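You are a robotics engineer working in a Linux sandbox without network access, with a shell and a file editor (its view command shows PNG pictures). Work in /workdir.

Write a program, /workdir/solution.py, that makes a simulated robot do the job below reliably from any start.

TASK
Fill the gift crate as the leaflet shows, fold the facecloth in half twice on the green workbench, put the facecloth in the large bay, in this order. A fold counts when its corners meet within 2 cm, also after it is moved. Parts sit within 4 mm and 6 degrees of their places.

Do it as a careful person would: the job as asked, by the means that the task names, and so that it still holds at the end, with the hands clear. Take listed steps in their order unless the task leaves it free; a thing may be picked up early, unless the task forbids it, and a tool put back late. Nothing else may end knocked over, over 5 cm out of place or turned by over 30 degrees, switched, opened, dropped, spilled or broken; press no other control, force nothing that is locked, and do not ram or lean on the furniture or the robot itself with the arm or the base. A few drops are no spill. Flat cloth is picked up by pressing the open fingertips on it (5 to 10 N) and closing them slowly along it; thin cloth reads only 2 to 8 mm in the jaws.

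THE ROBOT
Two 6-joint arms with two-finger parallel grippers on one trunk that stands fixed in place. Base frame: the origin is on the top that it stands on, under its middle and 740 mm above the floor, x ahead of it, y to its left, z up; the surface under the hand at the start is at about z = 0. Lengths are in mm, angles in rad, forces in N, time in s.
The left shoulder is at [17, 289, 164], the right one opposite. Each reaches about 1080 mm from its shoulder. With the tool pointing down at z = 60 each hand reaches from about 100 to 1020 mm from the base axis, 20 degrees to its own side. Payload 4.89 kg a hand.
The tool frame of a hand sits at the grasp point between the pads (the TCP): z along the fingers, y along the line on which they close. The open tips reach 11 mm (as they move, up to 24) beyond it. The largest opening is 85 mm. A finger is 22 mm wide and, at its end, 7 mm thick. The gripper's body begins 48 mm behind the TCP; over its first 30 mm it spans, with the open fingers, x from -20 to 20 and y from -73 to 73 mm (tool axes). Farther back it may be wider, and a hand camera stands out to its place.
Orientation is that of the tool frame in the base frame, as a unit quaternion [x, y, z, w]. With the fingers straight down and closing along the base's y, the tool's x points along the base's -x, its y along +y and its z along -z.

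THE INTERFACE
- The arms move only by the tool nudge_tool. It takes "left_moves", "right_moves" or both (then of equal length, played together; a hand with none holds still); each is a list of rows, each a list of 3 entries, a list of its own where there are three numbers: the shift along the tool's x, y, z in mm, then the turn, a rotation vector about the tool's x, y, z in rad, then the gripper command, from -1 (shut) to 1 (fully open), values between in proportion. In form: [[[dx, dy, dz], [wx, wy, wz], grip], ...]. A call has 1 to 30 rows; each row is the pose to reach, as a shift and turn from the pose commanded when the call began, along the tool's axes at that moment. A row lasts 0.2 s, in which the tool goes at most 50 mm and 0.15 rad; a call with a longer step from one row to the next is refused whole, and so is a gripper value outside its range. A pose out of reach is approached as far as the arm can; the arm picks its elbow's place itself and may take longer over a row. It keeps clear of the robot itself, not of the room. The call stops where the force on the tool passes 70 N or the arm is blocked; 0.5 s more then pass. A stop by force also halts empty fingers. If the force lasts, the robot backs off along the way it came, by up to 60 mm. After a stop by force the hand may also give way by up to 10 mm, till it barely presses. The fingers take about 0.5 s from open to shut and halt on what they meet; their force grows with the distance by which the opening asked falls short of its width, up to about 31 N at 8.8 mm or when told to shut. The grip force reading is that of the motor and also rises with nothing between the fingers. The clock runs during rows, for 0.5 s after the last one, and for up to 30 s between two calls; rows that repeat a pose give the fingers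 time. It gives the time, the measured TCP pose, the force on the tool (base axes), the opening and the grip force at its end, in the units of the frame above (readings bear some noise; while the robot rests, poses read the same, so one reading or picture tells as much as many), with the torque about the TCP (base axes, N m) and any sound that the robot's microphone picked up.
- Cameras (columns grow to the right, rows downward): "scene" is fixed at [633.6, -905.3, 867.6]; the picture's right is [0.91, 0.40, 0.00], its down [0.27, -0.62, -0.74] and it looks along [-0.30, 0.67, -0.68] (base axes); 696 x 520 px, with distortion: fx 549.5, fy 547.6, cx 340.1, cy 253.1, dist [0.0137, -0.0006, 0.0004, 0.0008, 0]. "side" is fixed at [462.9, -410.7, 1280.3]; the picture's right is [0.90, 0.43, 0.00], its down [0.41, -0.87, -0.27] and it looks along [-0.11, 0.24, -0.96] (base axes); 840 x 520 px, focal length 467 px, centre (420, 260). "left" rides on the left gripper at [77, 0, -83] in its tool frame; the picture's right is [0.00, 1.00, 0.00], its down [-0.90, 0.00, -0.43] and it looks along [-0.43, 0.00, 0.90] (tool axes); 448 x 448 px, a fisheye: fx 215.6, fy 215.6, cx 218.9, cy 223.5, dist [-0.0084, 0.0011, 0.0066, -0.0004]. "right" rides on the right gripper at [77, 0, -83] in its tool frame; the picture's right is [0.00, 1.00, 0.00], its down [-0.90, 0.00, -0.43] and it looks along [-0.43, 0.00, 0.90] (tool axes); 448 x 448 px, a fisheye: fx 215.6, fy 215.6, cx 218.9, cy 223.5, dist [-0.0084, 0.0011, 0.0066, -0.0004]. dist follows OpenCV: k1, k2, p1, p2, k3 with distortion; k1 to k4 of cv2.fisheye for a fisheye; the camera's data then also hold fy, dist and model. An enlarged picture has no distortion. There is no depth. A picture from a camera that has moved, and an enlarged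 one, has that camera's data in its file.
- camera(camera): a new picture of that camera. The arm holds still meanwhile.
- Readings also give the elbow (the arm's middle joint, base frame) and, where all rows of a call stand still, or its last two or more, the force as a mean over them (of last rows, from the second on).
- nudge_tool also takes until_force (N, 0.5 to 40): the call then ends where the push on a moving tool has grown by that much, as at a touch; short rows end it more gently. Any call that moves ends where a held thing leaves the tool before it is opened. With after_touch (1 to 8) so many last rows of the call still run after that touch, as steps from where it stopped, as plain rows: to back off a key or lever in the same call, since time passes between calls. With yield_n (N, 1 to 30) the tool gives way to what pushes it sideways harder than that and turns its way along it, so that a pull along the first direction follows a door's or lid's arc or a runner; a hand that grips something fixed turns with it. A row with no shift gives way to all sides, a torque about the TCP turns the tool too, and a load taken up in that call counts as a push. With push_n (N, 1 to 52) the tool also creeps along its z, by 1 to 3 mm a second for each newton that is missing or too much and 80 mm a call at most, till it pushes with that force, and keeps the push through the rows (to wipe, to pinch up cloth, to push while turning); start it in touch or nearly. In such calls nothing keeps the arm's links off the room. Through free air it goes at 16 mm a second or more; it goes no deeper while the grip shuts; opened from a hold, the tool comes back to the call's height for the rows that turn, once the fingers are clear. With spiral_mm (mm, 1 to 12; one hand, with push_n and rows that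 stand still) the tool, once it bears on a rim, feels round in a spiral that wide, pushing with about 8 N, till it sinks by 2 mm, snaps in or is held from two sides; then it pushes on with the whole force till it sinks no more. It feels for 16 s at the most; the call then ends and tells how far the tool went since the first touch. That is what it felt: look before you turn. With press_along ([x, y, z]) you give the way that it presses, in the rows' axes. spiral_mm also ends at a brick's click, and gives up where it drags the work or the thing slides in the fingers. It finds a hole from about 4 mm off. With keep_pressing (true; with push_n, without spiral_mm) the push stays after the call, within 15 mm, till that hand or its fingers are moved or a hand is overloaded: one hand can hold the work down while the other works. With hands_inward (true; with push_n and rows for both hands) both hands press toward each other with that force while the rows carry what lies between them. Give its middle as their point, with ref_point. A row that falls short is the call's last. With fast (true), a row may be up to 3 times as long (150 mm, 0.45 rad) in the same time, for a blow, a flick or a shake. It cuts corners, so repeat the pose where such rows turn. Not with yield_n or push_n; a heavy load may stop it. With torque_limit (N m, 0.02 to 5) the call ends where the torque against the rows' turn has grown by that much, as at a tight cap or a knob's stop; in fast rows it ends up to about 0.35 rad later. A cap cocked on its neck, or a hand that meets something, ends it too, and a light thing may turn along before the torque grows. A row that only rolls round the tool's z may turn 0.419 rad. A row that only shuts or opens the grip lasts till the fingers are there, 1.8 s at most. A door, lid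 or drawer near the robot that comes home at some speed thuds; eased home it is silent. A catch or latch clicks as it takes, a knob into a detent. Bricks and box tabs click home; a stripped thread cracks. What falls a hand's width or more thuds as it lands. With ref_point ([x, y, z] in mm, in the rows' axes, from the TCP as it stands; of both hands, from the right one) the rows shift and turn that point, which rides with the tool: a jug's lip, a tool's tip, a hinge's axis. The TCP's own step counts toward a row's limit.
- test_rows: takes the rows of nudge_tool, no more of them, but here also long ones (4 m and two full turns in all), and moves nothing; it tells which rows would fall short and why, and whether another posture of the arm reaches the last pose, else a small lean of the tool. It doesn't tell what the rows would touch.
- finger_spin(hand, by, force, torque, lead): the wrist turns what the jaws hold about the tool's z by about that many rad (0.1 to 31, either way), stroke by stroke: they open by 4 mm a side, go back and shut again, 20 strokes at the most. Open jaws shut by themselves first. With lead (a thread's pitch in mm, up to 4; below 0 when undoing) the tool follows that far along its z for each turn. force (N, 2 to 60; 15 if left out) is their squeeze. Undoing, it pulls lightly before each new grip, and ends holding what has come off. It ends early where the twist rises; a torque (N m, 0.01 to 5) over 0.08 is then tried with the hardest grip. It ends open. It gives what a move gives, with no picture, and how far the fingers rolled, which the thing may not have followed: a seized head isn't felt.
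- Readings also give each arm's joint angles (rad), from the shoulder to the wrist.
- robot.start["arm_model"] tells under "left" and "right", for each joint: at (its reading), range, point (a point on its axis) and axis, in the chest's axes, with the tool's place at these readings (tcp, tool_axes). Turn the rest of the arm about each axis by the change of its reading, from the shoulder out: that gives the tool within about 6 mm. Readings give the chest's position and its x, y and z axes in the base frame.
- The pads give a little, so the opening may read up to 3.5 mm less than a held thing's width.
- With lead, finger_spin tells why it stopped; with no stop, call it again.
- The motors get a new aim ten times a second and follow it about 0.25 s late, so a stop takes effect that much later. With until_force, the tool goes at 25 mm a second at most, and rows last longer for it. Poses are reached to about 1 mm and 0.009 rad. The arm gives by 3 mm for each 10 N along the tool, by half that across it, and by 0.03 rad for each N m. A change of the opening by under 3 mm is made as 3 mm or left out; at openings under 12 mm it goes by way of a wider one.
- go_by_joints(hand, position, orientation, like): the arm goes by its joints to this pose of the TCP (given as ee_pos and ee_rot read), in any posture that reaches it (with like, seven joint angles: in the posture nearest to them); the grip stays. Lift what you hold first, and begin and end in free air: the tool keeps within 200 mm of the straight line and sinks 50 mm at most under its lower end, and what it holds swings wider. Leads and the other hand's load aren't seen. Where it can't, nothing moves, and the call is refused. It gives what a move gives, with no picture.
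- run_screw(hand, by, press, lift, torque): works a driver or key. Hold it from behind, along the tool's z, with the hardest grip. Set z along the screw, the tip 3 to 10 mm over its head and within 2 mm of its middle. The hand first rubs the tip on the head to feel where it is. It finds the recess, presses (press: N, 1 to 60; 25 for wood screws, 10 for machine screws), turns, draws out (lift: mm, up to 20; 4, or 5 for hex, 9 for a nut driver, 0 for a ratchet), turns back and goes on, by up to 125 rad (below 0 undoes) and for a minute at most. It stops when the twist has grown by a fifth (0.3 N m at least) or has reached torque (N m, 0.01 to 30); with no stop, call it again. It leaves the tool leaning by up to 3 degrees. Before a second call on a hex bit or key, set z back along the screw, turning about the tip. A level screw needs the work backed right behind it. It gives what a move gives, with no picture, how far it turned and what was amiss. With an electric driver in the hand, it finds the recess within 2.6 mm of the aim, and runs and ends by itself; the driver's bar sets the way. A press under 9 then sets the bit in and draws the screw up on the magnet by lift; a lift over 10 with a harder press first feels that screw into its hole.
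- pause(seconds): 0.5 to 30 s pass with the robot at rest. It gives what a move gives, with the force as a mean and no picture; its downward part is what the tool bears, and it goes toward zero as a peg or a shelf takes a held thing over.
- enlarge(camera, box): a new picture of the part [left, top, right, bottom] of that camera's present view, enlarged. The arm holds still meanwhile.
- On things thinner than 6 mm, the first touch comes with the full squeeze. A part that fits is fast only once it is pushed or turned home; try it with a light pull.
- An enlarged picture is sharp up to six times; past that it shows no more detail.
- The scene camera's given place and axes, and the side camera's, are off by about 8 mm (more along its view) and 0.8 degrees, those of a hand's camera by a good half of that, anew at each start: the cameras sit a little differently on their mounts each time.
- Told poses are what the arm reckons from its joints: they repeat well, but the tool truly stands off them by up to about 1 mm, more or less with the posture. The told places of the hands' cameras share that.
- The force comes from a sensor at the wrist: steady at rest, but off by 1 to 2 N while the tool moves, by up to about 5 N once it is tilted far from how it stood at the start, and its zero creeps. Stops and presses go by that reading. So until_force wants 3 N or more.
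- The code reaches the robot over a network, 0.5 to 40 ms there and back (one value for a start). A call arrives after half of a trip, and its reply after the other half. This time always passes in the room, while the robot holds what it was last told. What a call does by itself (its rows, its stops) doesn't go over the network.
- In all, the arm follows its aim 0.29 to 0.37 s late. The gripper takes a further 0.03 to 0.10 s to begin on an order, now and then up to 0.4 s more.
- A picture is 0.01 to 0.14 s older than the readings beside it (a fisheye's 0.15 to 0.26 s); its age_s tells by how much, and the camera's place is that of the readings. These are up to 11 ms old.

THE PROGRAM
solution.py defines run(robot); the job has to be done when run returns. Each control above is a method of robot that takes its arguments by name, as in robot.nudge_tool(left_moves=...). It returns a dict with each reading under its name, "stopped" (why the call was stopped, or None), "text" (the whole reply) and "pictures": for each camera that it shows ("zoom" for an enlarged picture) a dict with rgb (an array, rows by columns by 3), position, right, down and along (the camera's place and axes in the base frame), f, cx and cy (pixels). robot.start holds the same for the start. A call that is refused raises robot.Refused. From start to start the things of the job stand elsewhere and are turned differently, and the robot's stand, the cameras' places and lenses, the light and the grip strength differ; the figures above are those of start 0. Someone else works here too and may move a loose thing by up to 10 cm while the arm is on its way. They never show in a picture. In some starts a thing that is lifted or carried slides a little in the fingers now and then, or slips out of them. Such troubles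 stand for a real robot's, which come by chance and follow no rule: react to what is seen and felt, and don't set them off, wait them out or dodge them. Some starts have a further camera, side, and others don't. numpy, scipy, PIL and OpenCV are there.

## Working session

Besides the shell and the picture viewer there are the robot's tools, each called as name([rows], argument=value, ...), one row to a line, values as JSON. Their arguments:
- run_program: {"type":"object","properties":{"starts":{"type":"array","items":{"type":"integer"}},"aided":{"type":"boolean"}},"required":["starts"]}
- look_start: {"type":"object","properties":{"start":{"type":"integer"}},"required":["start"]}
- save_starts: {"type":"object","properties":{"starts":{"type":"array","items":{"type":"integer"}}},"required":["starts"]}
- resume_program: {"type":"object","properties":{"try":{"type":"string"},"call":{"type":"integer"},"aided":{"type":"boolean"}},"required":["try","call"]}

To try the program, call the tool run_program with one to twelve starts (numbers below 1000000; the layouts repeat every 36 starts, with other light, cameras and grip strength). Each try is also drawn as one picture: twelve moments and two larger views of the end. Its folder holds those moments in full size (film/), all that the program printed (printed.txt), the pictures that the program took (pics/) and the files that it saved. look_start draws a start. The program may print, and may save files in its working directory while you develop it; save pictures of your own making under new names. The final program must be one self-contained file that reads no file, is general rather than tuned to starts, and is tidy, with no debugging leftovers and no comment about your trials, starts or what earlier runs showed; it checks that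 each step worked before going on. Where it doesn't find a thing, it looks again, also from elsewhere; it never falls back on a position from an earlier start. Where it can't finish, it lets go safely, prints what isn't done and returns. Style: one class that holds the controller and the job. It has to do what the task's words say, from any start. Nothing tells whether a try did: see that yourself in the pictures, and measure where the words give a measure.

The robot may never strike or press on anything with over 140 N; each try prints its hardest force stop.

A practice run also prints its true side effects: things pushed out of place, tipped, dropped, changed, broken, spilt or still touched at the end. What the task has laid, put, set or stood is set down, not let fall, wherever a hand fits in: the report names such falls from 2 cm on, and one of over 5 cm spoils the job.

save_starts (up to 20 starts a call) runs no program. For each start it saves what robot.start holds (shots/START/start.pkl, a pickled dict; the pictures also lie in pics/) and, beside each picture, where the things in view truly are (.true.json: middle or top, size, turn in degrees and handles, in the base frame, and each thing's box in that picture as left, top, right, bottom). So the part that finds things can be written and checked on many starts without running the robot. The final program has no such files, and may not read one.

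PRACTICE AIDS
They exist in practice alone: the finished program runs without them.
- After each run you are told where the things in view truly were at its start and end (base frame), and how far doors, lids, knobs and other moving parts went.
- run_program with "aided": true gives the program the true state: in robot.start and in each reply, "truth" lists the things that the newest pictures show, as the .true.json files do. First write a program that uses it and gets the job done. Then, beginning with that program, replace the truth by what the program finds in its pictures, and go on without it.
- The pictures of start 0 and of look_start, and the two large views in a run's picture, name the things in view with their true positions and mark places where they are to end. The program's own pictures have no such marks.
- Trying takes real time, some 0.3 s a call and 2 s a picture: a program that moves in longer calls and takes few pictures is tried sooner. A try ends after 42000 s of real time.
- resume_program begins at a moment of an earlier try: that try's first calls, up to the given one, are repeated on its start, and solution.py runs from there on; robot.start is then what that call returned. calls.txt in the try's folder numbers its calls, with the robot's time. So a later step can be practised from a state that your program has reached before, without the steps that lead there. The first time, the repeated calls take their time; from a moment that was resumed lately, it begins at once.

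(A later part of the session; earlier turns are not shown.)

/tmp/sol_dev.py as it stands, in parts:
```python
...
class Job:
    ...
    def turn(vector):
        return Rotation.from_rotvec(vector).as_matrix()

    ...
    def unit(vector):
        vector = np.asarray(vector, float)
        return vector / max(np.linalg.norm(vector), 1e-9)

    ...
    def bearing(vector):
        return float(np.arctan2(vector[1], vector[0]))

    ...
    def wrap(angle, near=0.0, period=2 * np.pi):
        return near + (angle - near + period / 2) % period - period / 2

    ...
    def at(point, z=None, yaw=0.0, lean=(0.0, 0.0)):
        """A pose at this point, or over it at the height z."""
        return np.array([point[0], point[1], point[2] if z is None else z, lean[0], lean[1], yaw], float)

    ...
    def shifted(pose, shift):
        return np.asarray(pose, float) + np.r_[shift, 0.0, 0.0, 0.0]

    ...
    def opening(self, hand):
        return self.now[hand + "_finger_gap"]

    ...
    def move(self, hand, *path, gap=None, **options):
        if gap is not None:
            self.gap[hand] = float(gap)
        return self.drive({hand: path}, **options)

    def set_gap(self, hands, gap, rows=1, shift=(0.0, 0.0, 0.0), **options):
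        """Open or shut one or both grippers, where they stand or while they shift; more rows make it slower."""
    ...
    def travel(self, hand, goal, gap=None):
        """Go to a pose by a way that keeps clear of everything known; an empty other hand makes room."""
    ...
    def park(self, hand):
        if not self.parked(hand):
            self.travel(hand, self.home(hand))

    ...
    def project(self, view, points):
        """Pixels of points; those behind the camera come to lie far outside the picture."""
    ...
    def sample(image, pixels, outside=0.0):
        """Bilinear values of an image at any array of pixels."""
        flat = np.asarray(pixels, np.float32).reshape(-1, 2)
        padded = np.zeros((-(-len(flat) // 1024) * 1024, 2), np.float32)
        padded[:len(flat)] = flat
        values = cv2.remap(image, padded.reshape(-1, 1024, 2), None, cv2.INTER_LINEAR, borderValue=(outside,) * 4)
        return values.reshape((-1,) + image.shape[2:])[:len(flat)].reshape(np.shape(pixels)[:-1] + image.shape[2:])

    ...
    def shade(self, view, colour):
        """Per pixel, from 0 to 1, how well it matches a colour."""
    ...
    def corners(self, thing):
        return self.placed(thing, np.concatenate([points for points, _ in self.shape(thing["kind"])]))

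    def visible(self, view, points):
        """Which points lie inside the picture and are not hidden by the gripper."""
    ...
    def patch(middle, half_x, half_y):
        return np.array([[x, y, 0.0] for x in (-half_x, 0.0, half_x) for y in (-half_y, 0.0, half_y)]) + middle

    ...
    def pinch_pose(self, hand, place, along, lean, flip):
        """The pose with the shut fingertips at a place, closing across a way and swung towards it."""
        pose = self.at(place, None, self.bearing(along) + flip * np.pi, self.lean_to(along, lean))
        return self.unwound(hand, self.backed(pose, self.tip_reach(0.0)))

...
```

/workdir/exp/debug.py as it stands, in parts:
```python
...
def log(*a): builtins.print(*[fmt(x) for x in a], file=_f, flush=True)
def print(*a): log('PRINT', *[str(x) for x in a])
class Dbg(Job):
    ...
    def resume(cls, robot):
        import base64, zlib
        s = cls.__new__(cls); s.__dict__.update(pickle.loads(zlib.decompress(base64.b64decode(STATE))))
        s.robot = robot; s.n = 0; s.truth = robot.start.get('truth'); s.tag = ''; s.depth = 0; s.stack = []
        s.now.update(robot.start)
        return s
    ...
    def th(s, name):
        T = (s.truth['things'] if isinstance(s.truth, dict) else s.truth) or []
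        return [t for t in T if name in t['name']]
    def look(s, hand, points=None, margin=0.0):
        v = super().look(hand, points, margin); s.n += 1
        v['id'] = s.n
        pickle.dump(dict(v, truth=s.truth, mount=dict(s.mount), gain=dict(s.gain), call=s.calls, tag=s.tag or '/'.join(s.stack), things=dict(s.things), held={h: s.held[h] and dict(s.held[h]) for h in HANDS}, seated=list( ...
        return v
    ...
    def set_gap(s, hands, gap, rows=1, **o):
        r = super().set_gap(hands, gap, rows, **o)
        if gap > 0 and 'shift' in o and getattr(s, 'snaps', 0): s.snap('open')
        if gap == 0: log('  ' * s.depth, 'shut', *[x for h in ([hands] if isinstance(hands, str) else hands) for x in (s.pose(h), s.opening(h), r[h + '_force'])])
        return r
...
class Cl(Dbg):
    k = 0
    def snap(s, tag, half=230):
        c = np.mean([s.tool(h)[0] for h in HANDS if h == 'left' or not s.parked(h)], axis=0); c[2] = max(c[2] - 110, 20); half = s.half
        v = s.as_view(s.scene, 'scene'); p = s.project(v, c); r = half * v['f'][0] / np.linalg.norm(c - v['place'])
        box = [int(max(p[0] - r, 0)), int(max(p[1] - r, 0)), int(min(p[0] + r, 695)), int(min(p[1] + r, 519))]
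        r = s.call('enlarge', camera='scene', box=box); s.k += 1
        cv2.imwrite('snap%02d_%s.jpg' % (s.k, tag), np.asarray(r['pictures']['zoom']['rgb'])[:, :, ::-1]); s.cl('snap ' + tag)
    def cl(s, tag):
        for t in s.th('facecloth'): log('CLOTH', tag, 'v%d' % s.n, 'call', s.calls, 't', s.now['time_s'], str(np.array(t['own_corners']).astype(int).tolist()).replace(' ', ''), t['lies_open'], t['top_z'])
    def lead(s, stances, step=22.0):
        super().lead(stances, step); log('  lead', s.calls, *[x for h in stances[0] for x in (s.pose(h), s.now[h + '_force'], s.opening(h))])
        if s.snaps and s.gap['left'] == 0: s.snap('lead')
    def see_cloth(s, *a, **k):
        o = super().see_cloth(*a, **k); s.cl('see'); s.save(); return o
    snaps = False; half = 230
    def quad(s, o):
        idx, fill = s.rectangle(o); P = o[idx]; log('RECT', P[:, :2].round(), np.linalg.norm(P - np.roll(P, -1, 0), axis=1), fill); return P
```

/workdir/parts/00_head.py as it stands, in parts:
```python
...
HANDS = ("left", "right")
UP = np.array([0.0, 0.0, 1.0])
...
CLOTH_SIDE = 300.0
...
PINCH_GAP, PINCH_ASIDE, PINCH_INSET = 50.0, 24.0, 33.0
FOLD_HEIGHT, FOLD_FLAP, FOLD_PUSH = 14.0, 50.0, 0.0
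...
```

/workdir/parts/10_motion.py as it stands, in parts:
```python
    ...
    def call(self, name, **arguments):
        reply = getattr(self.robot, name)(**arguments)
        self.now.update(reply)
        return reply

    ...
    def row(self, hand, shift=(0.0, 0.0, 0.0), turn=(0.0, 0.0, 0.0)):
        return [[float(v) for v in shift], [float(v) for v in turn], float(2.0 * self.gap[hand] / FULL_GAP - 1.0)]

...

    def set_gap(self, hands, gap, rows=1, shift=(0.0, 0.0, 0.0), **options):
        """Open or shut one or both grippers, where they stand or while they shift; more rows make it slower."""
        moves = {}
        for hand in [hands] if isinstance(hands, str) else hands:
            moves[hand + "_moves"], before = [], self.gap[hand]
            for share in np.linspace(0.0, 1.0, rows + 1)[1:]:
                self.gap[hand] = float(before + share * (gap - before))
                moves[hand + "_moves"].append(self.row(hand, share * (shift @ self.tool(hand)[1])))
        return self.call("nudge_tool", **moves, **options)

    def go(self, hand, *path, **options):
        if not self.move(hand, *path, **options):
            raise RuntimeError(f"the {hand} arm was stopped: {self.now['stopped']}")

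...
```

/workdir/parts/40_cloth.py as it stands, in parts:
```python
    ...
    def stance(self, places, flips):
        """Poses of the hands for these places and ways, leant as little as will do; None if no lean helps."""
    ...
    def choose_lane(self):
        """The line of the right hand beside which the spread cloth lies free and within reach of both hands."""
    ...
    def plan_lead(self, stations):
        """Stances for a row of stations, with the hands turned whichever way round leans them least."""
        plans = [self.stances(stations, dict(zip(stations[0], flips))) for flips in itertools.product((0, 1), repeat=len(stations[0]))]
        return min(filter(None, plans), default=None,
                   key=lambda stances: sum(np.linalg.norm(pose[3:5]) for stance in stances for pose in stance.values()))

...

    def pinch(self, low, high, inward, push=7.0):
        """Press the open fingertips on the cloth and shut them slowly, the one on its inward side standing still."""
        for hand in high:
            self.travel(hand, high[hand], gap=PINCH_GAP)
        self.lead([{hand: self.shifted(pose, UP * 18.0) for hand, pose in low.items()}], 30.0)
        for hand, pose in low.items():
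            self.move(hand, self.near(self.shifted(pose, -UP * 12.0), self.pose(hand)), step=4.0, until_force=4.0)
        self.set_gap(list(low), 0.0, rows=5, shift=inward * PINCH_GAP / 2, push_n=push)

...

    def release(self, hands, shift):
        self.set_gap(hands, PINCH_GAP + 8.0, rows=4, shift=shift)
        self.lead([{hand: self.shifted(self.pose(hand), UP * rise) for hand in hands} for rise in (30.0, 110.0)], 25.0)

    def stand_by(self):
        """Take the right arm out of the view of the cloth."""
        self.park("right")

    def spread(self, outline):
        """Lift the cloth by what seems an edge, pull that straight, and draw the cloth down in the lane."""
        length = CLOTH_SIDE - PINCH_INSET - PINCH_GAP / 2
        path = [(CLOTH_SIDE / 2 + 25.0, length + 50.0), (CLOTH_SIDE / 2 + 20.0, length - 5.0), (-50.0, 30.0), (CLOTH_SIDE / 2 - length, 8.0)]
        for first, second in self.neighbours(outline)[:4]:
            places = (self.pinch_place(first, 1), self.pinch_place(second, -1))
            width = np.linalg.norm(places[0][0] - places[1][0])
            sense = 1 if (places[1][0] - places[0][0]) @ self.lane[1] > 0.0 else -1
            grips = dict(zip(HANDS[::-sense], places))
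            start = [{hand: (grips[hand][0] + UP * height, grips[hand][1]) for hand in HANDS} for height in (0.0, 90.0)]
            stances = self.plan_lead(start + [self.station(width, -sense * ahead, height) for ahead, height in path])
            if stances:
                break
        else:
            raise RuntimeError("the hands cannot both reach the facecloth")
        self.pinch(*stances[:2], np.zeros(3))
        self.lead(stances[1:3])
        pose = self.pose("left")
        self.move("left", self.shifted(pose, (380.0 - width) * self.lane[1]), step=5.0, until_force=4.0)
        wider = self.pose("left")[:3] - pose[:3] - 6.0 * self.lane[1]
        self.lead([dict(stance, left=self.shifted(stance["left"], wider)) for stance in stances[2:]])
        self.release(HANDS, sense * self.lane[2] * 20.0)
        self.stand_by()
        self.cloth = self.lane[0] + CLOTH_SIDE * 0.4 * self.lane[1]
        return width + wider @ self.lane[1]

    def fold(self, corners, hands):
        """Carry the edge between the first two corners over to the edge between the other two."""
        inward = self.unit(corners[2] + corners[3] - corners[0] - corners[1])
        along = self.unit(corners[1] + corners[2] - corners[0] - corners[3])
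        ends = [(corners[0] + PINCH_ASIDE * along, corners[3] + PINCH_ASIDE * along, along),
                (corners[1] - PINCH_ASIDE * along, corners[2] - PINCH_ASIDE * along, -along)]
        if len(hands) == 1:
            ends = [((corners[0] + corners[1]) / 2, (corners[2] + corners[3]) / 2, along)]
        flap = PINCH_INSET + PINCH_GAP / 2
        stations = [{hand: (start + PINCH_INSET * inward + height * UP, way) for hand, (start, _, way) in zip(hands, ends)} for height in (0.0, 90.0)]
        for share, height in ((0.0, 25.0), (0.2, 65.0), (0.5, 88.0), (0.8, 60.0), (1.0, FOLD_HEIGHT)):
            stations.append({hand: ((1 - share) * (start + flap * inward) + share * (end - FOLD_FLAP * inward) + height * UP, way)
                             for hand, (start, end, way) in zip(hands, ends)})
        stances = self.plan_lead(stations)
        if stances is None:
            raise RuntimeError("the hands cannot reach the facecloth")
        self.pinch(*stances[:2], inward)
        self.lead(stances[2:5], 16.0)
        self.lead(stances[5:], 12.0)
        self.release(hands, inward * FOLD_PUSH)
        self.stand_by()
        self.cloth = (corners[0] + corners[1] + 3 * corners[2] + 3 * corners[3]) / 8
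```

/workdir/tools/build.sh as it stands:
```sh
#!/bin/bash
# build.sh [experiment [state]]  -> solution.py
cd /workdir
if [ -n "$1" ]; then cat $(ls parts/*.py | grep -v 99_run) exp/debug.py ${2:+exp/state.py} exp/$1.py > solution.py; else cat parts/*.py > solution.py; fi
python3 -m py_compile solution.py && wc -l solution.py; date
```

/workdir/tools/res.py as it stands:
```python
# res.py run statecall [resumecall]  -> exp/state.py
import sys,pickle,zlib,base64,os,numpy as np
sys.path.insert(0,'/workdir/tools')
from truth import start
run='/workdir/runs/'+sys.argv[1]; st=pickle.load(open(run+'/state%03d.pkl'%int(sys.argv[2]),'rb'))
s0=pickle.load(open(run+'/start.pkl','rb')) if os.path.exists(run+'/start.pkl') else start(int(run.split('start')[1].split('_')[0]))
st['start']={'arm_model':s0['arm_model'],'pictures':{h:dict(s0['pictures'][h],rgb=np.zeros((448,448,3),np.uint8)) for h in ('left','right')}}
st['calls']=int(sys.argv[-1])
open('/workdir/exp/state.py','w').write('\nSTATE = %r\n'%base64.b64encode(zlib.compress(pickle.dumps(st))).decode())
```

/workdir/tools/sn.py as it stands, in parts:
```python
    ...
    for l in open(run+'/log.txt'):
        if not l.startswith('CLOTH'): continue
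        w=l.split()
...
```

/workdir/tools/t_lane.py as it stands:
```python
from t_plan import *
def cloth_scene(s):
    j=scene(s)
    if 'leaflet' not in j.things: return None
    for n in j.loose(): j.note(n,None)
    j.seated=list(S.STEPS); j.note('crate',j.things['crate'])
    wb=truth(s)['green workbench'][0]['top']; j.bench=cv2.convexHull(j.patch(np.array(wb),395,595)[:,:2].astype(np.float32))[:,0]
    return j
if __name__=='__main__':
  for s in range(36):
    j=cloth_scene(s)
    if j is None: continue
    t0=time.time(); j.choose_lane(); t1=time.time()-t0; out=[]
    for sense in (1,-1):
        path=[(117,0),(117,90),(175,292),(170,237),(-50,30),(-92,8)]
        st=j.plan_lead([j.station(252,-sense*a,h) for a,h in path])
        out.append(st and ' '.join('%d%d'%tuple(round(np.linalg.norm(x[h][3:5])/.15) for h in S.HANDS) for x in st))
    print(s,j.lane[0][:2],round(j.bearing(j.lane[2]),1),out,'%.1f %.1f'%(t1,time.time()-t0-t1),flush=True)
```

View /workdir/view/a.png

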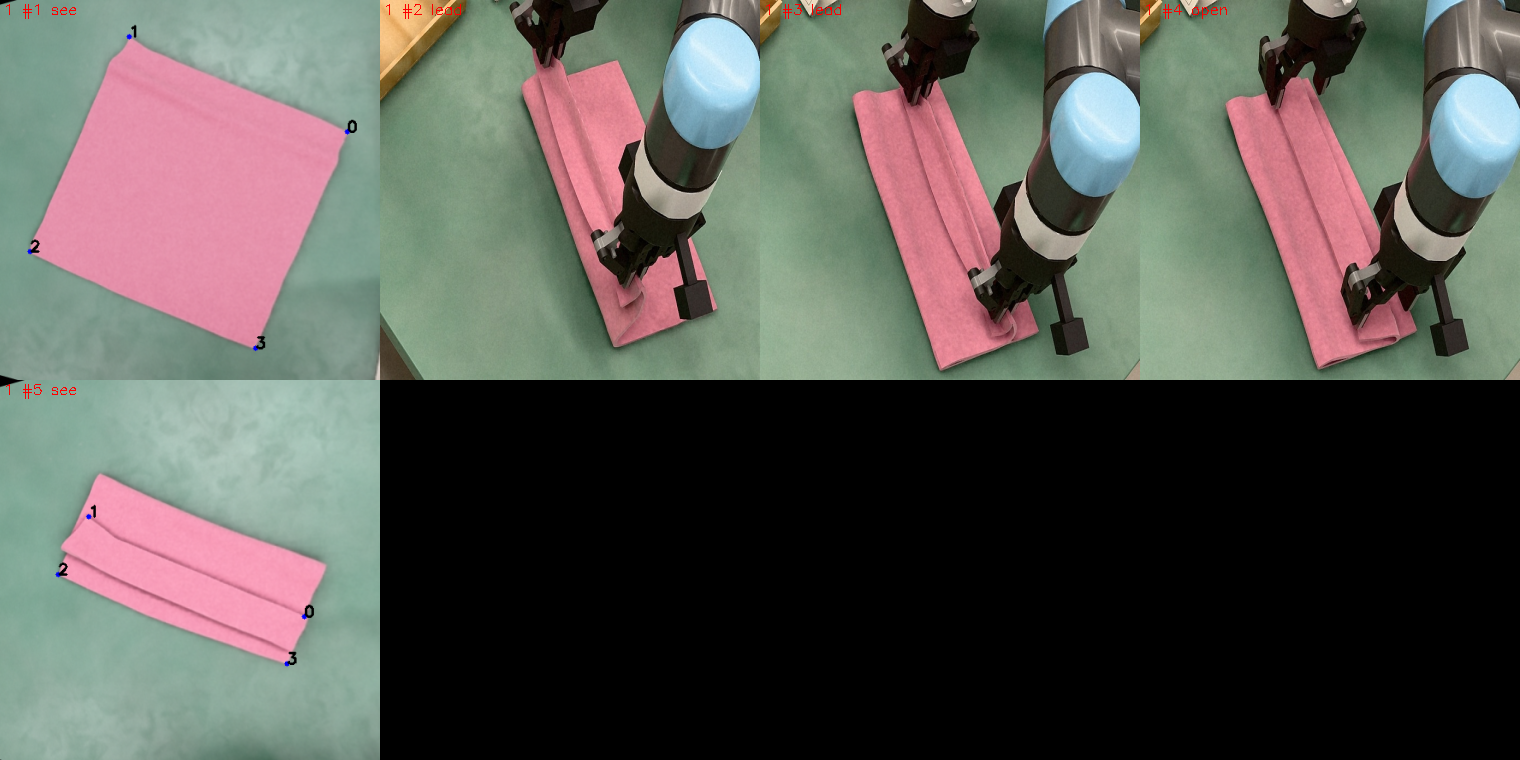

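```bash
cd /workdir && python3 - <<'E'
p='parts/40_cloth.py'; s=open(p).read()
a=s.index('    def fold(')
new='''    def corner_near(self, view, guess, outward):
        """The outermost point of the cloth in a level direction, near a guess; None if no corner is seen there."""
        span = np.arange(-55.0, 56.0)
        points = guess + np.stack(np.broadcast_arrays(span[:, None], span[None, :], 4.0), axis=-1)
        pink = ndimage.binary_opening(self.sample(self.shade(view, "pink"), self.project(view, points)) > 0.5, np.ones((3, 3)))
        if not 0.02 < pink.mean() < 0.75:
            return None
        corner = points[pink][np.argsort(points[pink] @ outward)[-8:]].mean(axis=0) * [1.0, 1.0, 0.0]
        return corner if np.abs(corner - guess).max() < 50.0 and self.visible(view, corner + self.patch(0.0, 8.0, 8.0)).all() else None

    def fold(self, corners, hands):
        """Lift the cloth by the edge between two corners, lay its far half down and bring the edge back over that."""
        edge, half = self.unit(corners[1] - corners[0]), np.linalg.norm(corners[1] - corners[0]) / 2
        along = max((sign * axis for axis in self.lane[1:] for sign in (1, -1)), key=lambda axis: axis @ edge)
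        back, hanging = np.cross(UP, along), CLOTH_SIDE - PINCH_INSET - PINCH_GAP / 2
        hem = self.lane[0] + (CLOTH_SIDE / 2 - PINCH_ASIDE) * self.lane[1] - CLOTH_SIDE / 4 * back

        def station(middle, way, ahead, height):
            place, aside = middle + ahead * np.cross(UP, way) + height * UP, (half - PINCH_ASIDE) * (len(hands) - 1)
            return {hand: (place - sign * aside * way, sign * way) for hand, sign in zip(hands, (1, -1))}

        path = [(-20.0, hanging + 30.0), (25.0, hanging - 15.0), (CLOTH_SIDE / 2, hanging - CLOTH_SIDE / 2 + 8.0),
                (105.0, 78.0), (65.0, 50.0), (FOLD_FLAP, FOLD_HEIGHT)]
        stances = self.plan_lead([station(corners[:2].mean(axis=0), edge, PINCH_INSET, height) for height in (0.0, 90.0)]
                                 + [station(hem, along, *point) for point in path])
        if stances is None:
            raise RuntimeError("the hands cannot reach the facecloth")
        self.pinch(*stances[:2], np.zeros(3))
        self.lead(stances[1:3])
        self.lead(stances[3:5], 16.0)
        guesses = [hem + sign * half * along for sign in (-1, 1)]
        views = [self.look(hand, guesses if len(hands) == 1 else guess, 60.0) for hand, guess in zip(hands, guesses)]
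        ends = [self.corner_near(view, guess, sign * along - back) for view, guess, sign in zip((views[0], views[-1]), guesses, (-1, 1))]
        self.report(guesses, ends)
        if all(end is not None for end in ends):
            swing = self.wrap(self.bearing(ends[1] - ends[0]) - self.bearing(along))
            stances = [{hand: self.at(np.mean(ends, axis=0) + self.turn(UP * swing) @ (pose[:3] - hem), None, pose[5] + swing, pose[3:5])
                        for hand, pose in stance.items()} for stance in stances]
        self.lead(stances[5:], 12.0)
        self.release(hands, -back * FOLD_PUSH)
        self.stand_by()
        self.cloth = hem + CLOTH_SIDE / 4 * back
'''
open(p,'w').write(s[:a]+new)
p='exp/debug.py'; s=open(p).read()
s=s.replace("    snaps = False;","    def report(s, *a): log('REPORT', *a); s.cl('report')\n    snaps = False;")
open(p,'w').write(s)
p='tools/sn.py'; s=open(p).read()
s=s.replace("if not l.startswith('CLOTH'): continue","if not l.startswith('CLOTH') or 'report' in l: continue")
open(p,'w').write(s)
E
sed -i 's/^FOLD_HEIGHT, FOLD_FLAP, FOLD_PUSH = .*/FOLD_HEIGHT, FOLD_FLAP, FOLD_PUSH = 14.0, 42.0, 0.0/' parts/00_head.py
cat > exp/c4.py <<'E'

def run(robot):
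    s = Cl.resume(robot); s.snaps = False
    try:
        P = s.quad(s.see_cloth()); s.snaps = True; s.half = 190
        k = np.argmin([(P[i] + P[(i + 1) % 4]) @ s.lane[2] for i in range(4)]); P = np.roll(P, -k, 0)
        s.fold(P, HANDS)
        P = s.quad(s.see_cloth()); s.half = 150
        k = np.argmax([(P[i] + P[(i + 1) % 4]) @ s.lane[1] for i in range(4)]); P = np.roll(P, -k, 0)
        s.fold(P, ['left'])
        s.quad(s.see_cloth())
    except Exception: log(traceback.format_exc())
    log('END', s.calls, s.now['time_s'])
E
cat > tools/cl.sh <<'E'
#!/bin/bash
# cl.sh run  -> terse cloth log
grep -E "${2:-CLOTH|shut|WIDTH|RECT|LANE|Error|END|REPORT|PRINT|SOUND}" /workdir/runs/$1/log.txt | sed 's/\.0\b//g; s/, /,/g' | cut -c1-${3:-170}
E
chmod +x tools/cl.sh; python3 tools/res.py 017_start1 68; tools/build.sh c4 state
```

```text
1820 solution.py
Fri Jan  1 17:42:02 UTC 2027
```

resume_program(try="017_start1", call=68, aided=true)

```text
start 1: the program ran to its end; ended at 249 s after 39 calls; force stops 0; side effects: none; picture: runs/018_start1/film.png
truly, at the start (base frame, mm): pine gift crate middle [558.0, 6.0, 20.0], turned 95.0 degrees; long divider middle [550.0, -183.0, 26.0], turned 180.0 degrees; short divider middle [649.0, -240.0, 26.0], turned 90.0 degrees; short divider middle [583.0, -240.0, 26.0], turned 90.0 degrees; short divider middle [517.0, -240.0, 26.0], turned 90.0 degrees; short divider middle [451.0, -240.0, 26.0], turned 90.0 degrees; pink serum bottle middle [649.0, -472.0, 42.0], turned 16.0 degrees; teal toner flask middle [743.0, -223.0, 48.0], turned -59.0 degrees; orange sun lotion bottle middle [569.0, -469.0, 20.0], turned 175.0 degrees; purple night cream jar middle [413.0, -454.0, 28.0], turned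 -86.0 degrees; blue cleanser bottle middle [600.0, -310.0, 47.0], turned -180.0 degrees; facecloth middle [524.0, 361.0, 23.0], its own corners [[501.0, 292.0, 3.0], [581.0, 358.0, 3.0], [535.0, 511.0, 3.0], [458.0, 282.0, 3.0]], 30% lying open; green workbench top [350.0, 80.0, 0.0], turned 90.0 degrees; large bay top [585.0, 8.0, 5.0], turned 95.0 degrees; board of gift parts middle [550.0, -280.0, 8.0], turned 90.0 degrees; gift set leaflet middle [236.0, -42.0, 133.0], turned 76.0 degrees
truly, at the end (base frame, mm): pine gift crate middle [558.0, 6.0, 20.0], turned 95.0 degrees; long divider middle [550.0, -183.0, 26.0], turned 180.0 degrees; short divider middle [649.0, -240.0, 26.0], turned 90.0 degrees; short divider middle [583.0, -240.0, 26.0], turned 90.0 degrees; short divider middle [517.0, -240.0, 26.0], turned 90.0 degrees; short divider middle [451.0, -240.0, 26.0], turned 90.0 degrees; pink serum bottle middle [649.0, -472.0, 42.0], turned 16.0 degrees; teal toner flask middle [743.0, -223.0, 48.0], turned -59.0 degrees; orange sun lotion bottle middle [569.0, -469.0, 20.0], turned 175.0 degrees; purple night cream jar middle [413.0, -454.0, 28.0], turned -86.0 degrees; blue cleanser bottle middle [600.0, -310.0, 47.0], turned -180.0 degrees; facecloth middle [473.0, 381.0, 18.0], its own corners [[457.0, 480.0, 3.0], [426.0, 430.0, 18.0], [468.0, 459.0, 9.0], [420.0, 404.0, 3.0]], 24% lying open; green workbench top [350.0, 80.0, 0.0], turned 90.0 degrees; large bay top [585.0, 8.0, 5.0], turned 95.0 degrees; board of gift parts middle [550.0, -280.0, 8.0], turned 90.0 degrees
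```

```bash
cd /workdir && tools/cl.sh 018_start1; cd tools && rm -f ../view/a.png && python3 sn.py 5 320 018_start1:1:11 && ls -la ../view/a.png
```

```text
CLOTH see v1 call 70 t 173.5 [[558,202,6],[673,466,4],[413,586,3],[296,313,3]] 0.98 14
RECT [[413,590],[297,319],[556,206],[673,469]] [295,283.37,287.78,286.78] 0.97
 shut [435.1,555.1,27.6,0,-0,-1.97] 4.8 [0.4,-1.8,7.7] [337.5,329.3,27.9,0,-0,1.16] 4.3 [0.1,0,6.9]
CLOTH snap lead v1 call 78 t 194.7 [[365,288,19],[480,558,32],[456,565,266],[331,294,254]] 0.11 289
CLOTH snap lead v1 call 80 t 198.9 [[356,291,5],[487,557,3],[616,500,98],[489,230,86]] 0.57 120
REPORT [[477.43,556.19,0],[362.55,284.48,0]] [[487.05,555.56,0],[356.17,292.1,0]]
CLOTH report v3 call 82 t 198.9 [[356,291,5],[487,557,3],[616,500,98],[489,230,86]] 0.57 120
CLOTH snap lead v3 call 84 t 202.6 [[356,295,6],[484,558,3],[523,539,11],[382,288,10]] 0.5 33
CLOTH snap open v3 call 86 t 204.9 [[355,294,6],[482,557,3],[511,542,9],[380,289,9]] 0.5 36
CLOTH see v4 call 90 t 214.8 [[355,294,6],[482,557,3],[511,542,9],[380,289,9]] 0.5 36
RECT [[355,290],[480,227],[608,501],[481,556]] [140.42,302.48,138.28,293.45] 0.94
 shut [532,497.6,30.5,-0,-0,2.73] 7.9 [-1.4,-0.6,8.2]
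CLOTH snap lead v4 call 97 t 233.7 [[461,480,25],[490,530,229],[496,533,270],[455,474,34]] 0.11 291
CLOTH snap lead v4 call 99 t 237.7 [[469,493,3],[423,372,59],[428,376,104],[429,421,3]] 0.27 122
REPORT [[581.96,433.28,0],[454.59,487.13,0]] [[566.33,427.65,0],[471.09,492.5,0]]
CLOTH report v5 call 100 t 237.7 [[469,493,3],[423,372,59],[428,376,104],[429,421,3]] 0.27 122
CLOTH snap lead v5 call 102 t 241.3 [[472,499,3],[441,449,19],[482,477,8],[432,425,3]] 0.23 59
CLOTH snap open v5 call 104 t 244.9 [[457,480,3],[426,430,19],[468,459,9],[420,405,3]] 0.24 66
CLOTH see v6 call 107 t 249.4 [[457,480,3],[426,430,18],[468,459,9],[420,404,3]] 0.24 64
RECT [[562,409],[454,477],[388,348],[510,289]] [127.44,144.4,134.96,130.61] 0.88
END 107 249.4
-rw-r--r-- 1 agent agent 1487144 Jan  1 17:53 ../view/a.png
```

View /workdir/view/a.png

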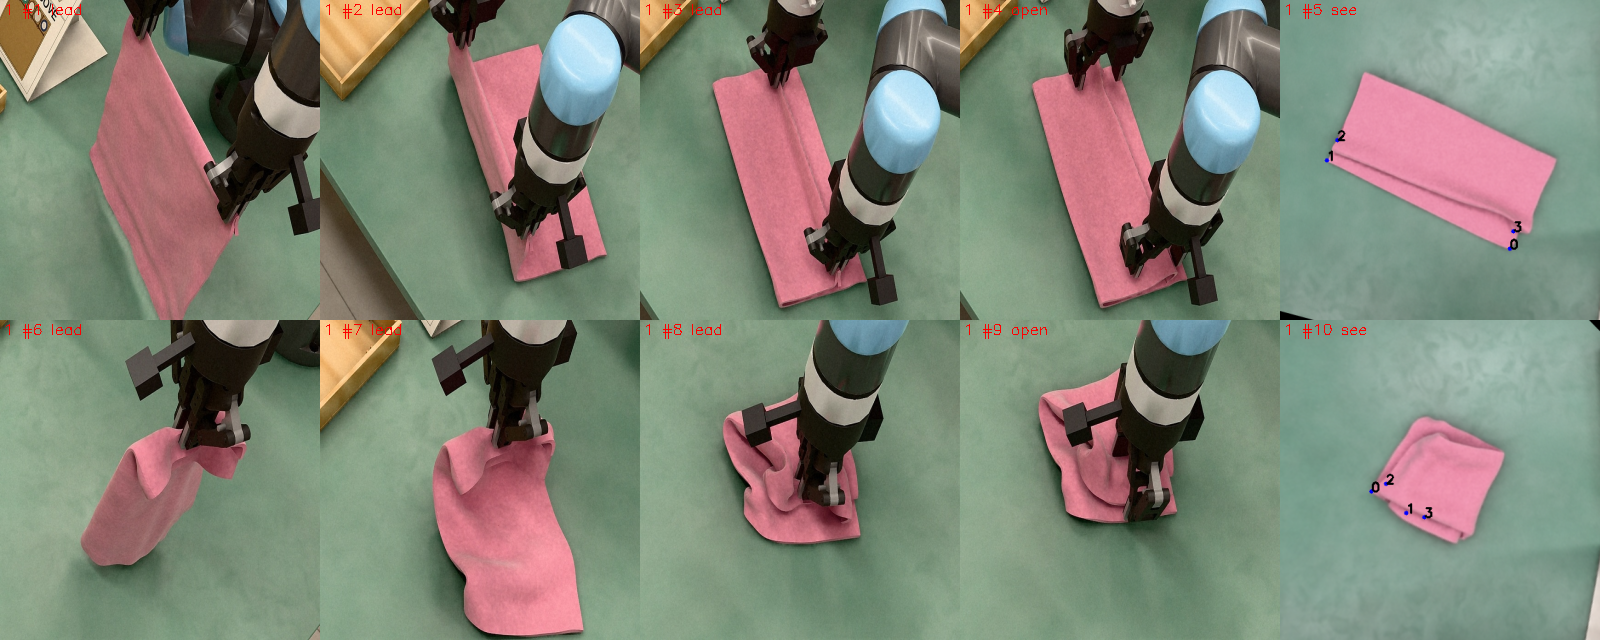

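```bash
cd /workdir && cat > exp/c5.py <<'E'

def run(robot):
    s = Cl.resume(robot); s.snaps = False; s.half = 75
    try:
        s.park('right')
        def K(): return np.array(s.th('facecloth')[0]['own_corners'], float)
        s.snap('0')
        for n, (g, i, push) in enumerate(((40, 10, 7), (40, 2, 7), (40, -5, 7), (26, 18, 7), (50, 15, 7), (30, 8, 12))):
            k = K() * [1, 1, 0]; a, b, c = (2, 3, 1) if n % 2 == 0 else (1, 0, 2)
            along, inward = s.unit(k[b] - k[a]), s.unit(k[c] - k[a])
            place = k[a] + 20 * along + i * inward
            low = s.pinch_pose('left', place, along, 0, 0)
            s.travel('left', s.shifted(low, UP * 70), gap=g); s.lead([{'left': s.shifted(low, UP * 18)}])
            s.move('left', s.shifted(s.pose('left'), -UP * 30), step=4.0, until_force=4.0)
            s.set_gap('left', 0.0, rows=5, shift=inward * g / 2, push_n=push)
            p = s.pose('left'); s.lead([{'left': s.shifted(p, UP * 60 + inward * 15)}], 16); s.snap('up')
            rel = lambda: ((K()[a] - s.pose('left')[:3] + UP * 24) @ np.c_[along, inward, UP]).round()
            log('VAR', g, i, push, 'gap', s.opening('left'), 'corner', rel())
            s.lead([{'left': s.shifted(p, UP * 4)}], 12); s.set_gap('left', 50, rows=4); s.snap('open'); log('VAR   open', rel(), s.th('facecloth')[0]['top_z'])
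            s.lead([{'left': s.shifted(p, UP * 70)}])
    except Exception: log(traceback.format_exc())
    log('END', s.calls, s.now['time_s'])
E
tools/build.sh c5 state
```

```text
1829 solution.py
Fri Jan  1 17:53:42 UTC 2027
```

resume_program(try="017_start1", call=68, aided=true)

```text
start 1: the program ran to its end; ended at 260 s after 61 calls; force stops 0; side effects: none; picture: runs/019_start1/film.png
truly, at the start (base frame, mm): pine gift crate middle [558.0, 6.0, 20.0], turned 95.0 degrees; long divider middle [550.0, -183.0, 26.0], turned 180.0 degrees; short divider middle [649.0, -240.0, 26.0], turned 90.0 degrees; short divider middle [583.0, -240.0, 26.0], turned 90.0 degrees; short divider middle [517.0, -240.0, 26.0], turned 90.0 degrees; short divider middle [451.0, -240.0, 26.0], turned 90.0 degrees; pink serum bottle middle [649.0, -472.0, 42.0], turned 16.0 degrees; teal toner flask middle [743.0, -223.0, 48.0], turned -59.0 degrees; orange sun lotion bottle middle [569.0, -469.0, 20.0], turned 175.0 degrees; purple night cream jar middle [413.0, -454.0, 28.0], turned -86.0 degrees; blue cleanser bottle middle [600.0, -310.0, 47.0], turned -180.0 degrees; facecloth middle [524.0, 361.0, 23.0], its own corners [[501.0, 292.0, 3.0], [581.0, 358.0, 3.0], [535.0, 511.0, 3.0], [458.0, 282.0, 3.0]], 30% lying open; green workbench top [350.0, 80.0, 0.0], turned 90.0 degrees; large bay top [585.0, 8.0, 5.0], turned 95.0 degrees; board of gift parts middle [550.0, -280.0, 8.0], turned 90.0 degrees; gift set leaflet middle [236.0, -42.0, 133.0], turned 76.0 degrees
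truly, at the end (base frame, mm): pine gift crate middle [558.0, 6.0, 20.0], turned 95.0 degrees; long divider middle [550.0, -183.0, 26.0], turned 180.0 degrees; short divider middle [649.0, -240.0, 26.0], turned 90.0 degrees; short divider middle [583.0, -240.0, 26.0], turned 90.0 degrees; short divider middle [517.0, -240.0, 26.0], turned 90.0 degrees; short divider middle [451.0, -240.0, 26.0], turned 90.0 degrees; pink serum bottle middle [649.0, -472.0, 42.0], turned 16.0 degrees; teal toner flask middle [743.0, -223.0, 48.0], turned -59.0 degrees; orange sun lotion bottle middle [569.0, -469.0, 20.0], turned 175.0 degrees; purple night cream jar middle [413.0, -454.0, 28.0], turned -86.0 degrees; blue cleanser bottle middle [600.0, -310.0, 47.0], turned -180.0 degrees; facecloth middle [492.0, 404.0, 3.0], its own corners [[571.0, 214.0, 3.0], [678.0, 486.0, 3.0], [429.0, 597.0, 3.0], [300.0, 332.0, 3.0]], 99% lying open; green workbench top [350.0, 80.0, 0.0], turned 90.0 degrees; large bay top [585.0, 8.0, 5.0], turned 95.0 degrees; board of gift parts middle [550.0, -280.0, 8.0], turned 90.0 degrees
```

```bash
cd /workdir && R=$(ls runs | tail -1); echo $R; tools/cl.sh $R "VAR|shut|Error|END"; cd tools && rm -f ../view/a.png && python3 sn.py 6 260 $R:1:13 && ls -la ../view/a.png
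```

```text
019_start1
 shut [432,555.3,26.7,0,0,-1.98] 4.1 [-2.8,1.5,6.5]
VAR 40 10 7 gap 4.1 corner [-19,-2,1]
VAR   open [-24,-26,-3] 11
 shut [647.7,458.8,27.7,-0,0,-1.98] 7.9 [1.8,-0.7,6.8]
VAR 40 2 7 gap 2.9 corner [-17,1,5]
VAR   open [-23,-21,-2] 9
 shut [422.3,564.4,27.7,0,-0,-2.01] 7.9 [-1.8,1.2,6.4]
VAR 40 -5 7 gap 1.2 corner [-17,0,-3]
VAR   open [-22,-14,0] 11
 shut [641.8,466.8,27.5,-0,-0.01,-1.97] 4.1 [2.1,-0.5,5.7]
VAR 26 18 7 gap 3.1 corner [-16,-16,-3]
VAR   open [-25,-30,-5] 11
 shut [444.5,558.2,27.2,0,0,-1.98] 3.6 [-2.8,2.5,8.5]
VAR 50 15 7 gap 2.9 corner [-20,-0,11]
VAR   open [-28,13,5] 18
 shut [652.6,472.5,27,-0,-0.01,-1.97] 0 [2.5,-1.2,10.1]
VAR 30 8 12 gap 0 corner [-21,-39,-55]
VAR   open [-25,3,-4] 16
END 129 259.7
-rw-r--r-- 1 agent agent 1207096 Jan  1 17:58 ../view/a.png
```

View /workdir/view/a.png

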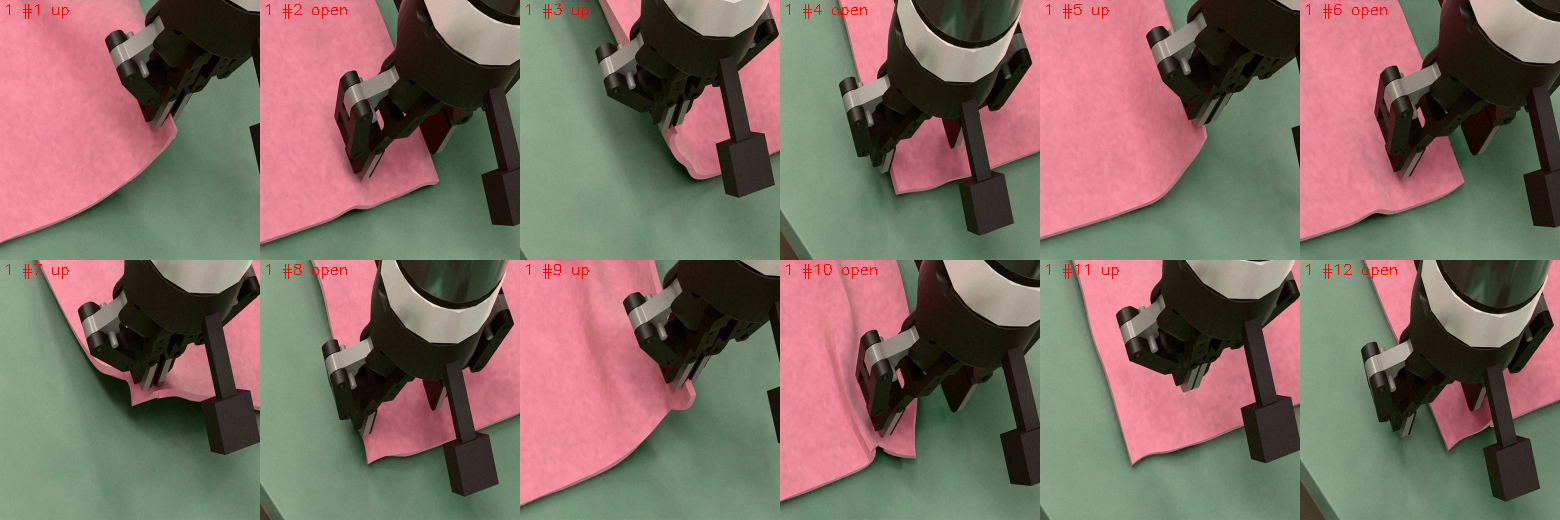

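```bash
cd /workdir && python3 - <<'E'
p='parts/40_cloth.py'; s=open(p).read()
s=s.replace('''    def pinch(self, low, high, inward, push=7.0):
        """Press the open fingertips on the cloth and shut them slowly, the one on its inward side standing still."""
        for hand in high:
            self.travel(hand, high[hand], gap=PINCH_GAP)''','''    def pinch(self, low, high, gap, push=7.0):
        """Press the open fingertips on the cloth and shut them slowly."""
        for hand in high:
            self.travel(hand, high[hand], gap=gap)''').replace("rows=5, shift=inward * PINCH_GAP / 2, push_n=push)","rows=5, push_n=push)")
s=s.replace('''    def release(self, hands, shift):
        self.set_gap(hands, PINCH_GAP + 8.0, rows=4, shift=shift)''','''    def release(self, hands, gap):
        self.set_gap(hands, gap + 8.0, rows=4)''')
s=s.replace("self.pinch(*stances[:2], np.zeros(3))\n        self.lead(stances[1:3])\n        pose","self.pinch(*stances[:2], PINCH_GAP)\n        self.lead(stances[1:3])\n        pose").replace("self.release(HANDS, sense * self.lane[2] * 20.0)","self.release(HANDS, PINCH_GAP)")
a=s.index('    def fold(')
new='''    def pair(self, hands, middle, way, half, ahead, height):
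        """Both hands on an edge that runs this way, so far towards the cloth, which lies on its left."""
        place = middle + ahead * np.cross(UP, way) + height * UP
        return {hand: (place - sign * half * way, sign * way) for hand, sign in zip(hands, (1, -1))}

    def fold(self, corners, hands, gap, inset, flap, level):
        """Lift the cloth by the edge between two corners, lay its far half down and bring the edge back over that."""
        edge, half = self.unit(corners[1] - corners[0]), np.linalg.norm(corners[1] - corners[0]) / 2
        along = self.lane[1] * (1.0 if hands[0] == "right" else -1.0)
        back, hanging = np.cross(UP, along), CLOTH_SIDE - inset - gap / 2
        hem = self.lane[0] + (half - FOLD_ASIDE) * self.lane[1] - CLOTH_SIDE / 4 * back
        path = [(-20.0, hanging + 30.0), (25.0, hanging - 15.0), (CLOTH_SIDE / 2, hanging - CLOTH_SIDE / 2 + 8.0),
                (105.0, 92.0), (flap + 25.0, level + 45.0), (flap, level)]
        stances = self.plan_lead([self.pair(hands, corners[:2].mean(axis=0), edge, half - FOLD_ASIDE, *point)
                                  for point in ((inset, 0.0), (inset, 90.0), (80.0, 230.0))]
                                 + [self.pair(hands, hem, along, half - FOLD_ASIDE, *point) for point in path])
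        if stances is None:
            raise RuntimeError("the hands cannot reach the facecloth")
        self.pinch(*stances[:2], gap)
        self.lead(stances[1:4])
        self.lead(stances[4:6], 16.0)
        guesses = [hem + sign * half * along for sign in (-1, 1)]
        ends = [self.corner_near(self.look(hand, guess, 60.0), guess, sign * along - back) for hand, guess, sign in zip(hands, guesses, (-1, 1))]
        self.report(guesses, ends)
        if all(end is not None for end in ends):
            swing = self.wrap(self.bearing(ends[1] - ends[0]) - self.bearing(along))
            stances = [{hand: self.at(np.mean(ends, axis=0) + self.turn(UP * swing) @ (pose[:3] - hem), None, pose[5] + swing, pose[3:5])
                        for hand, pose in stance.items()} for stance in stances]
        self.lead(stances[6:], 12.0)
        self.release(hands, gap)
        self.stand_by()
        self.cloth = hem + CLOTH_SIDE / 4 * back
'''
open(p,'w').write(s[:a]+new)
p='exp/debug.py'; s=open(p).read()
s=s.replace("if gap > 0 and 'shift' in o and getattr(s, 'snaps', 0)","if gap > 0 and getattr(s, 'snaps', 0)")
open(p,'w').write(s)
p='parts/10_motion.py'; s=open(p).read()
old=s[s.index('    def set_gap('):s.index('    def go(self')]
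new='''    def set_gap(self, hands, gap, rows=1, **options):
        """Open or shut one or both grippers where they stand; more rows make it slower."""
        moves = {}
        for hand in [hands] if isinstance(hands, str) else hands:
            moves[hand + "_moves"] = []
            for between in np.linspace(self.gap[hand], gap, rows + 1)[1:]:
                self.gap[hand] = float(between)
                moves[hand + "_moves"].append(self.row(hand))
        return self.call("nudge_tool", **moves, **options)

'''
open(p,'w').write(s.replace(old,new))
E
sed -i 's/^FOLD_HEIGHT, FOLD_FLAP, FOLD_PUSH = .*/FOLD_ASIDE = 20.0/' parts/00_head.py
cat > exp/c4.py <<'E'

def run(robot):
    s = Cl.resume(robot); s.snaps = False
    try:
        P = s.quad(s.see_cloth()); s.snaps = True; s.half = 190
        k = np.argmin([(P[i] + P[(i + 1) % 4]) @ s.lane[2] for i in range(4)]); P = np.roll(P, -k, 0)
        s.fold(P, HANDS, 28.0, 19.0, 23.0, 13.0)
        P = s.quad(s.see_cloth()); s.half = 150
        k = np.argmin([(P[i] + P[(i + 1) % 4]) @ s.lane[1] for i in range(4)]); P = np.roll(P, -k, 0)
        s.fold(P, HANDS, 38.0, 25.0, 28.0, 22.0)
        s.quad(s.see_cloth())
    except Exception: log(traceback.format_exc())
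    log('END', s.calls, s.now['time_s'])
E
cd tools && cat > t_f2.py <<'E'
from t_lane import *
for s in range(36):
    j=cloth_scene(s)
    if j is None: continue
    j.choose_lane(); out=[]
    m,ac,al=j.lane
    def fake(*a,**k): raise KeyError
    j.pinch=fake; pl=j.plan_lead
    def plan(st):
        r=pl(st); out.append(r and ' '.join('%d%d'%tuple(round(np.linalg.norm(x[h][3:5])/.15) for h in S.HANDS) for x in r)); return r
    j.plan_lead=plan
    for P,H in (([m+280*ac-145*al,m-20*ac-145*al],S.HANDS),([m-20*ac+145*al,m+280*ac+145*al],S.HANDS[::-1]),([m-20*ac-72*al,m-20*ac+72*al],S.HANDS)):
        try: j.fold(np.array(P),H,30,20,23,13)
        except (KeyError,RuntimeError): pass
    print(s,out,flush=True)
E
python3 t_f2.py
```

```text
0 ['00 00 00 00 00 00 00 00 00', '00 00 00 00 00 00 00 00 00', None]
1 ['00 00 00 00 00 00 00 00 00', '01 00 00 01 00 00 00 00 00', None]
2 ['00 00 00 00 00 00 00 00 00', '01 00 00 00 00 00 00 00 00', None]
3 ['00 00 00 00 00 00 00 00 00', '00 00 00 00 00 00 00 00 00', None]
4 ['00 00 00 01 01 00 00 00 00', '01 01 01 01 01 00 00 00 00', None]
8 ['00 00 00 00 00 00 00 00 00', '00 00 00 00 00 00 00 00 00', None]
9 ['00 00 00 00 00 00 00 00 00', '01 00 00 01 00 00 00 00 00', None]
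10 [None, None, None]
11 ['00 00 00 00 00 00 00 00 00', '00 00 00 00 00 00 00 00 00', None]
12 ['00 00 00 00 00 00 00 00 00', '00 00 00 00 00 00 00 00 00', None]
14 ['00 00 00 00 00 00 00 00 00', '00 00 00 00 00 00 00 00 00', None]
15 ['00 00 00 00 00 00 00 00 00', '00 00 00 01 00 00 00 00 00', None]
16 ['00 00 00 00 00 00 00 00 00', '00 00 00 00 00 00 00 00 00', None]
17 ['00 00 00 00 00 00 00 00 00', '00 00 00 00 00 00 00 00 00', None]
18 ['00 00 00 00 00 00 00 00 00', '00 00 00 01 00 00 00 00 00', None]
19 ['00 00 00 00 00 00 00 00 00', '00 00 00 01 00 00 00 00 00', None]
22 ['00 00 00 00 00 00 00 00 00', '00 00 00 00 00 00 00 00 00', None]
23 ['00 00 00 00 00 00 00 00 00', None, None]
24 ['00 00 00 00 00 00 00 00 00', '00 00 00 00 00 00 00 00 00', None]
25 ['00 00 00 00 00 00 00 00 00', '00 00 00 00 00 00 00 00 00', None]
26 ['00 00 00 00 00 00 00 00 00', '00 00 00 00 00 00 00 00 00', None]
28 ['00 00 00 00 00 00 00 00 00', '00 00 00 01 00 00 00 00 00', None]
29 ['00 00 00 00 00 00 00 00 00', '00 00 00 00 00 00 00 00 00', None]
30 ['00 00 00 00 00 00 00 00 00', '00 00 00 00 00 00 00 00 00', None]
31 ['00 00 00 00 00 00 00 00 00', '00 00 00 00 00 00 00 00 00', None]
33 ['00 00 00 00 00 00 00 00 00', '00 00 00 00 00 00 00 00 00', None]
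34 ['00 00 00 00 00 00 00 00 00', '00 00 00 01 00 00 00 00 00', None]
35 ['00 00 00 00 00 00 00 00 00', '00 00 00 00 00 00 00 00 00', None]
```

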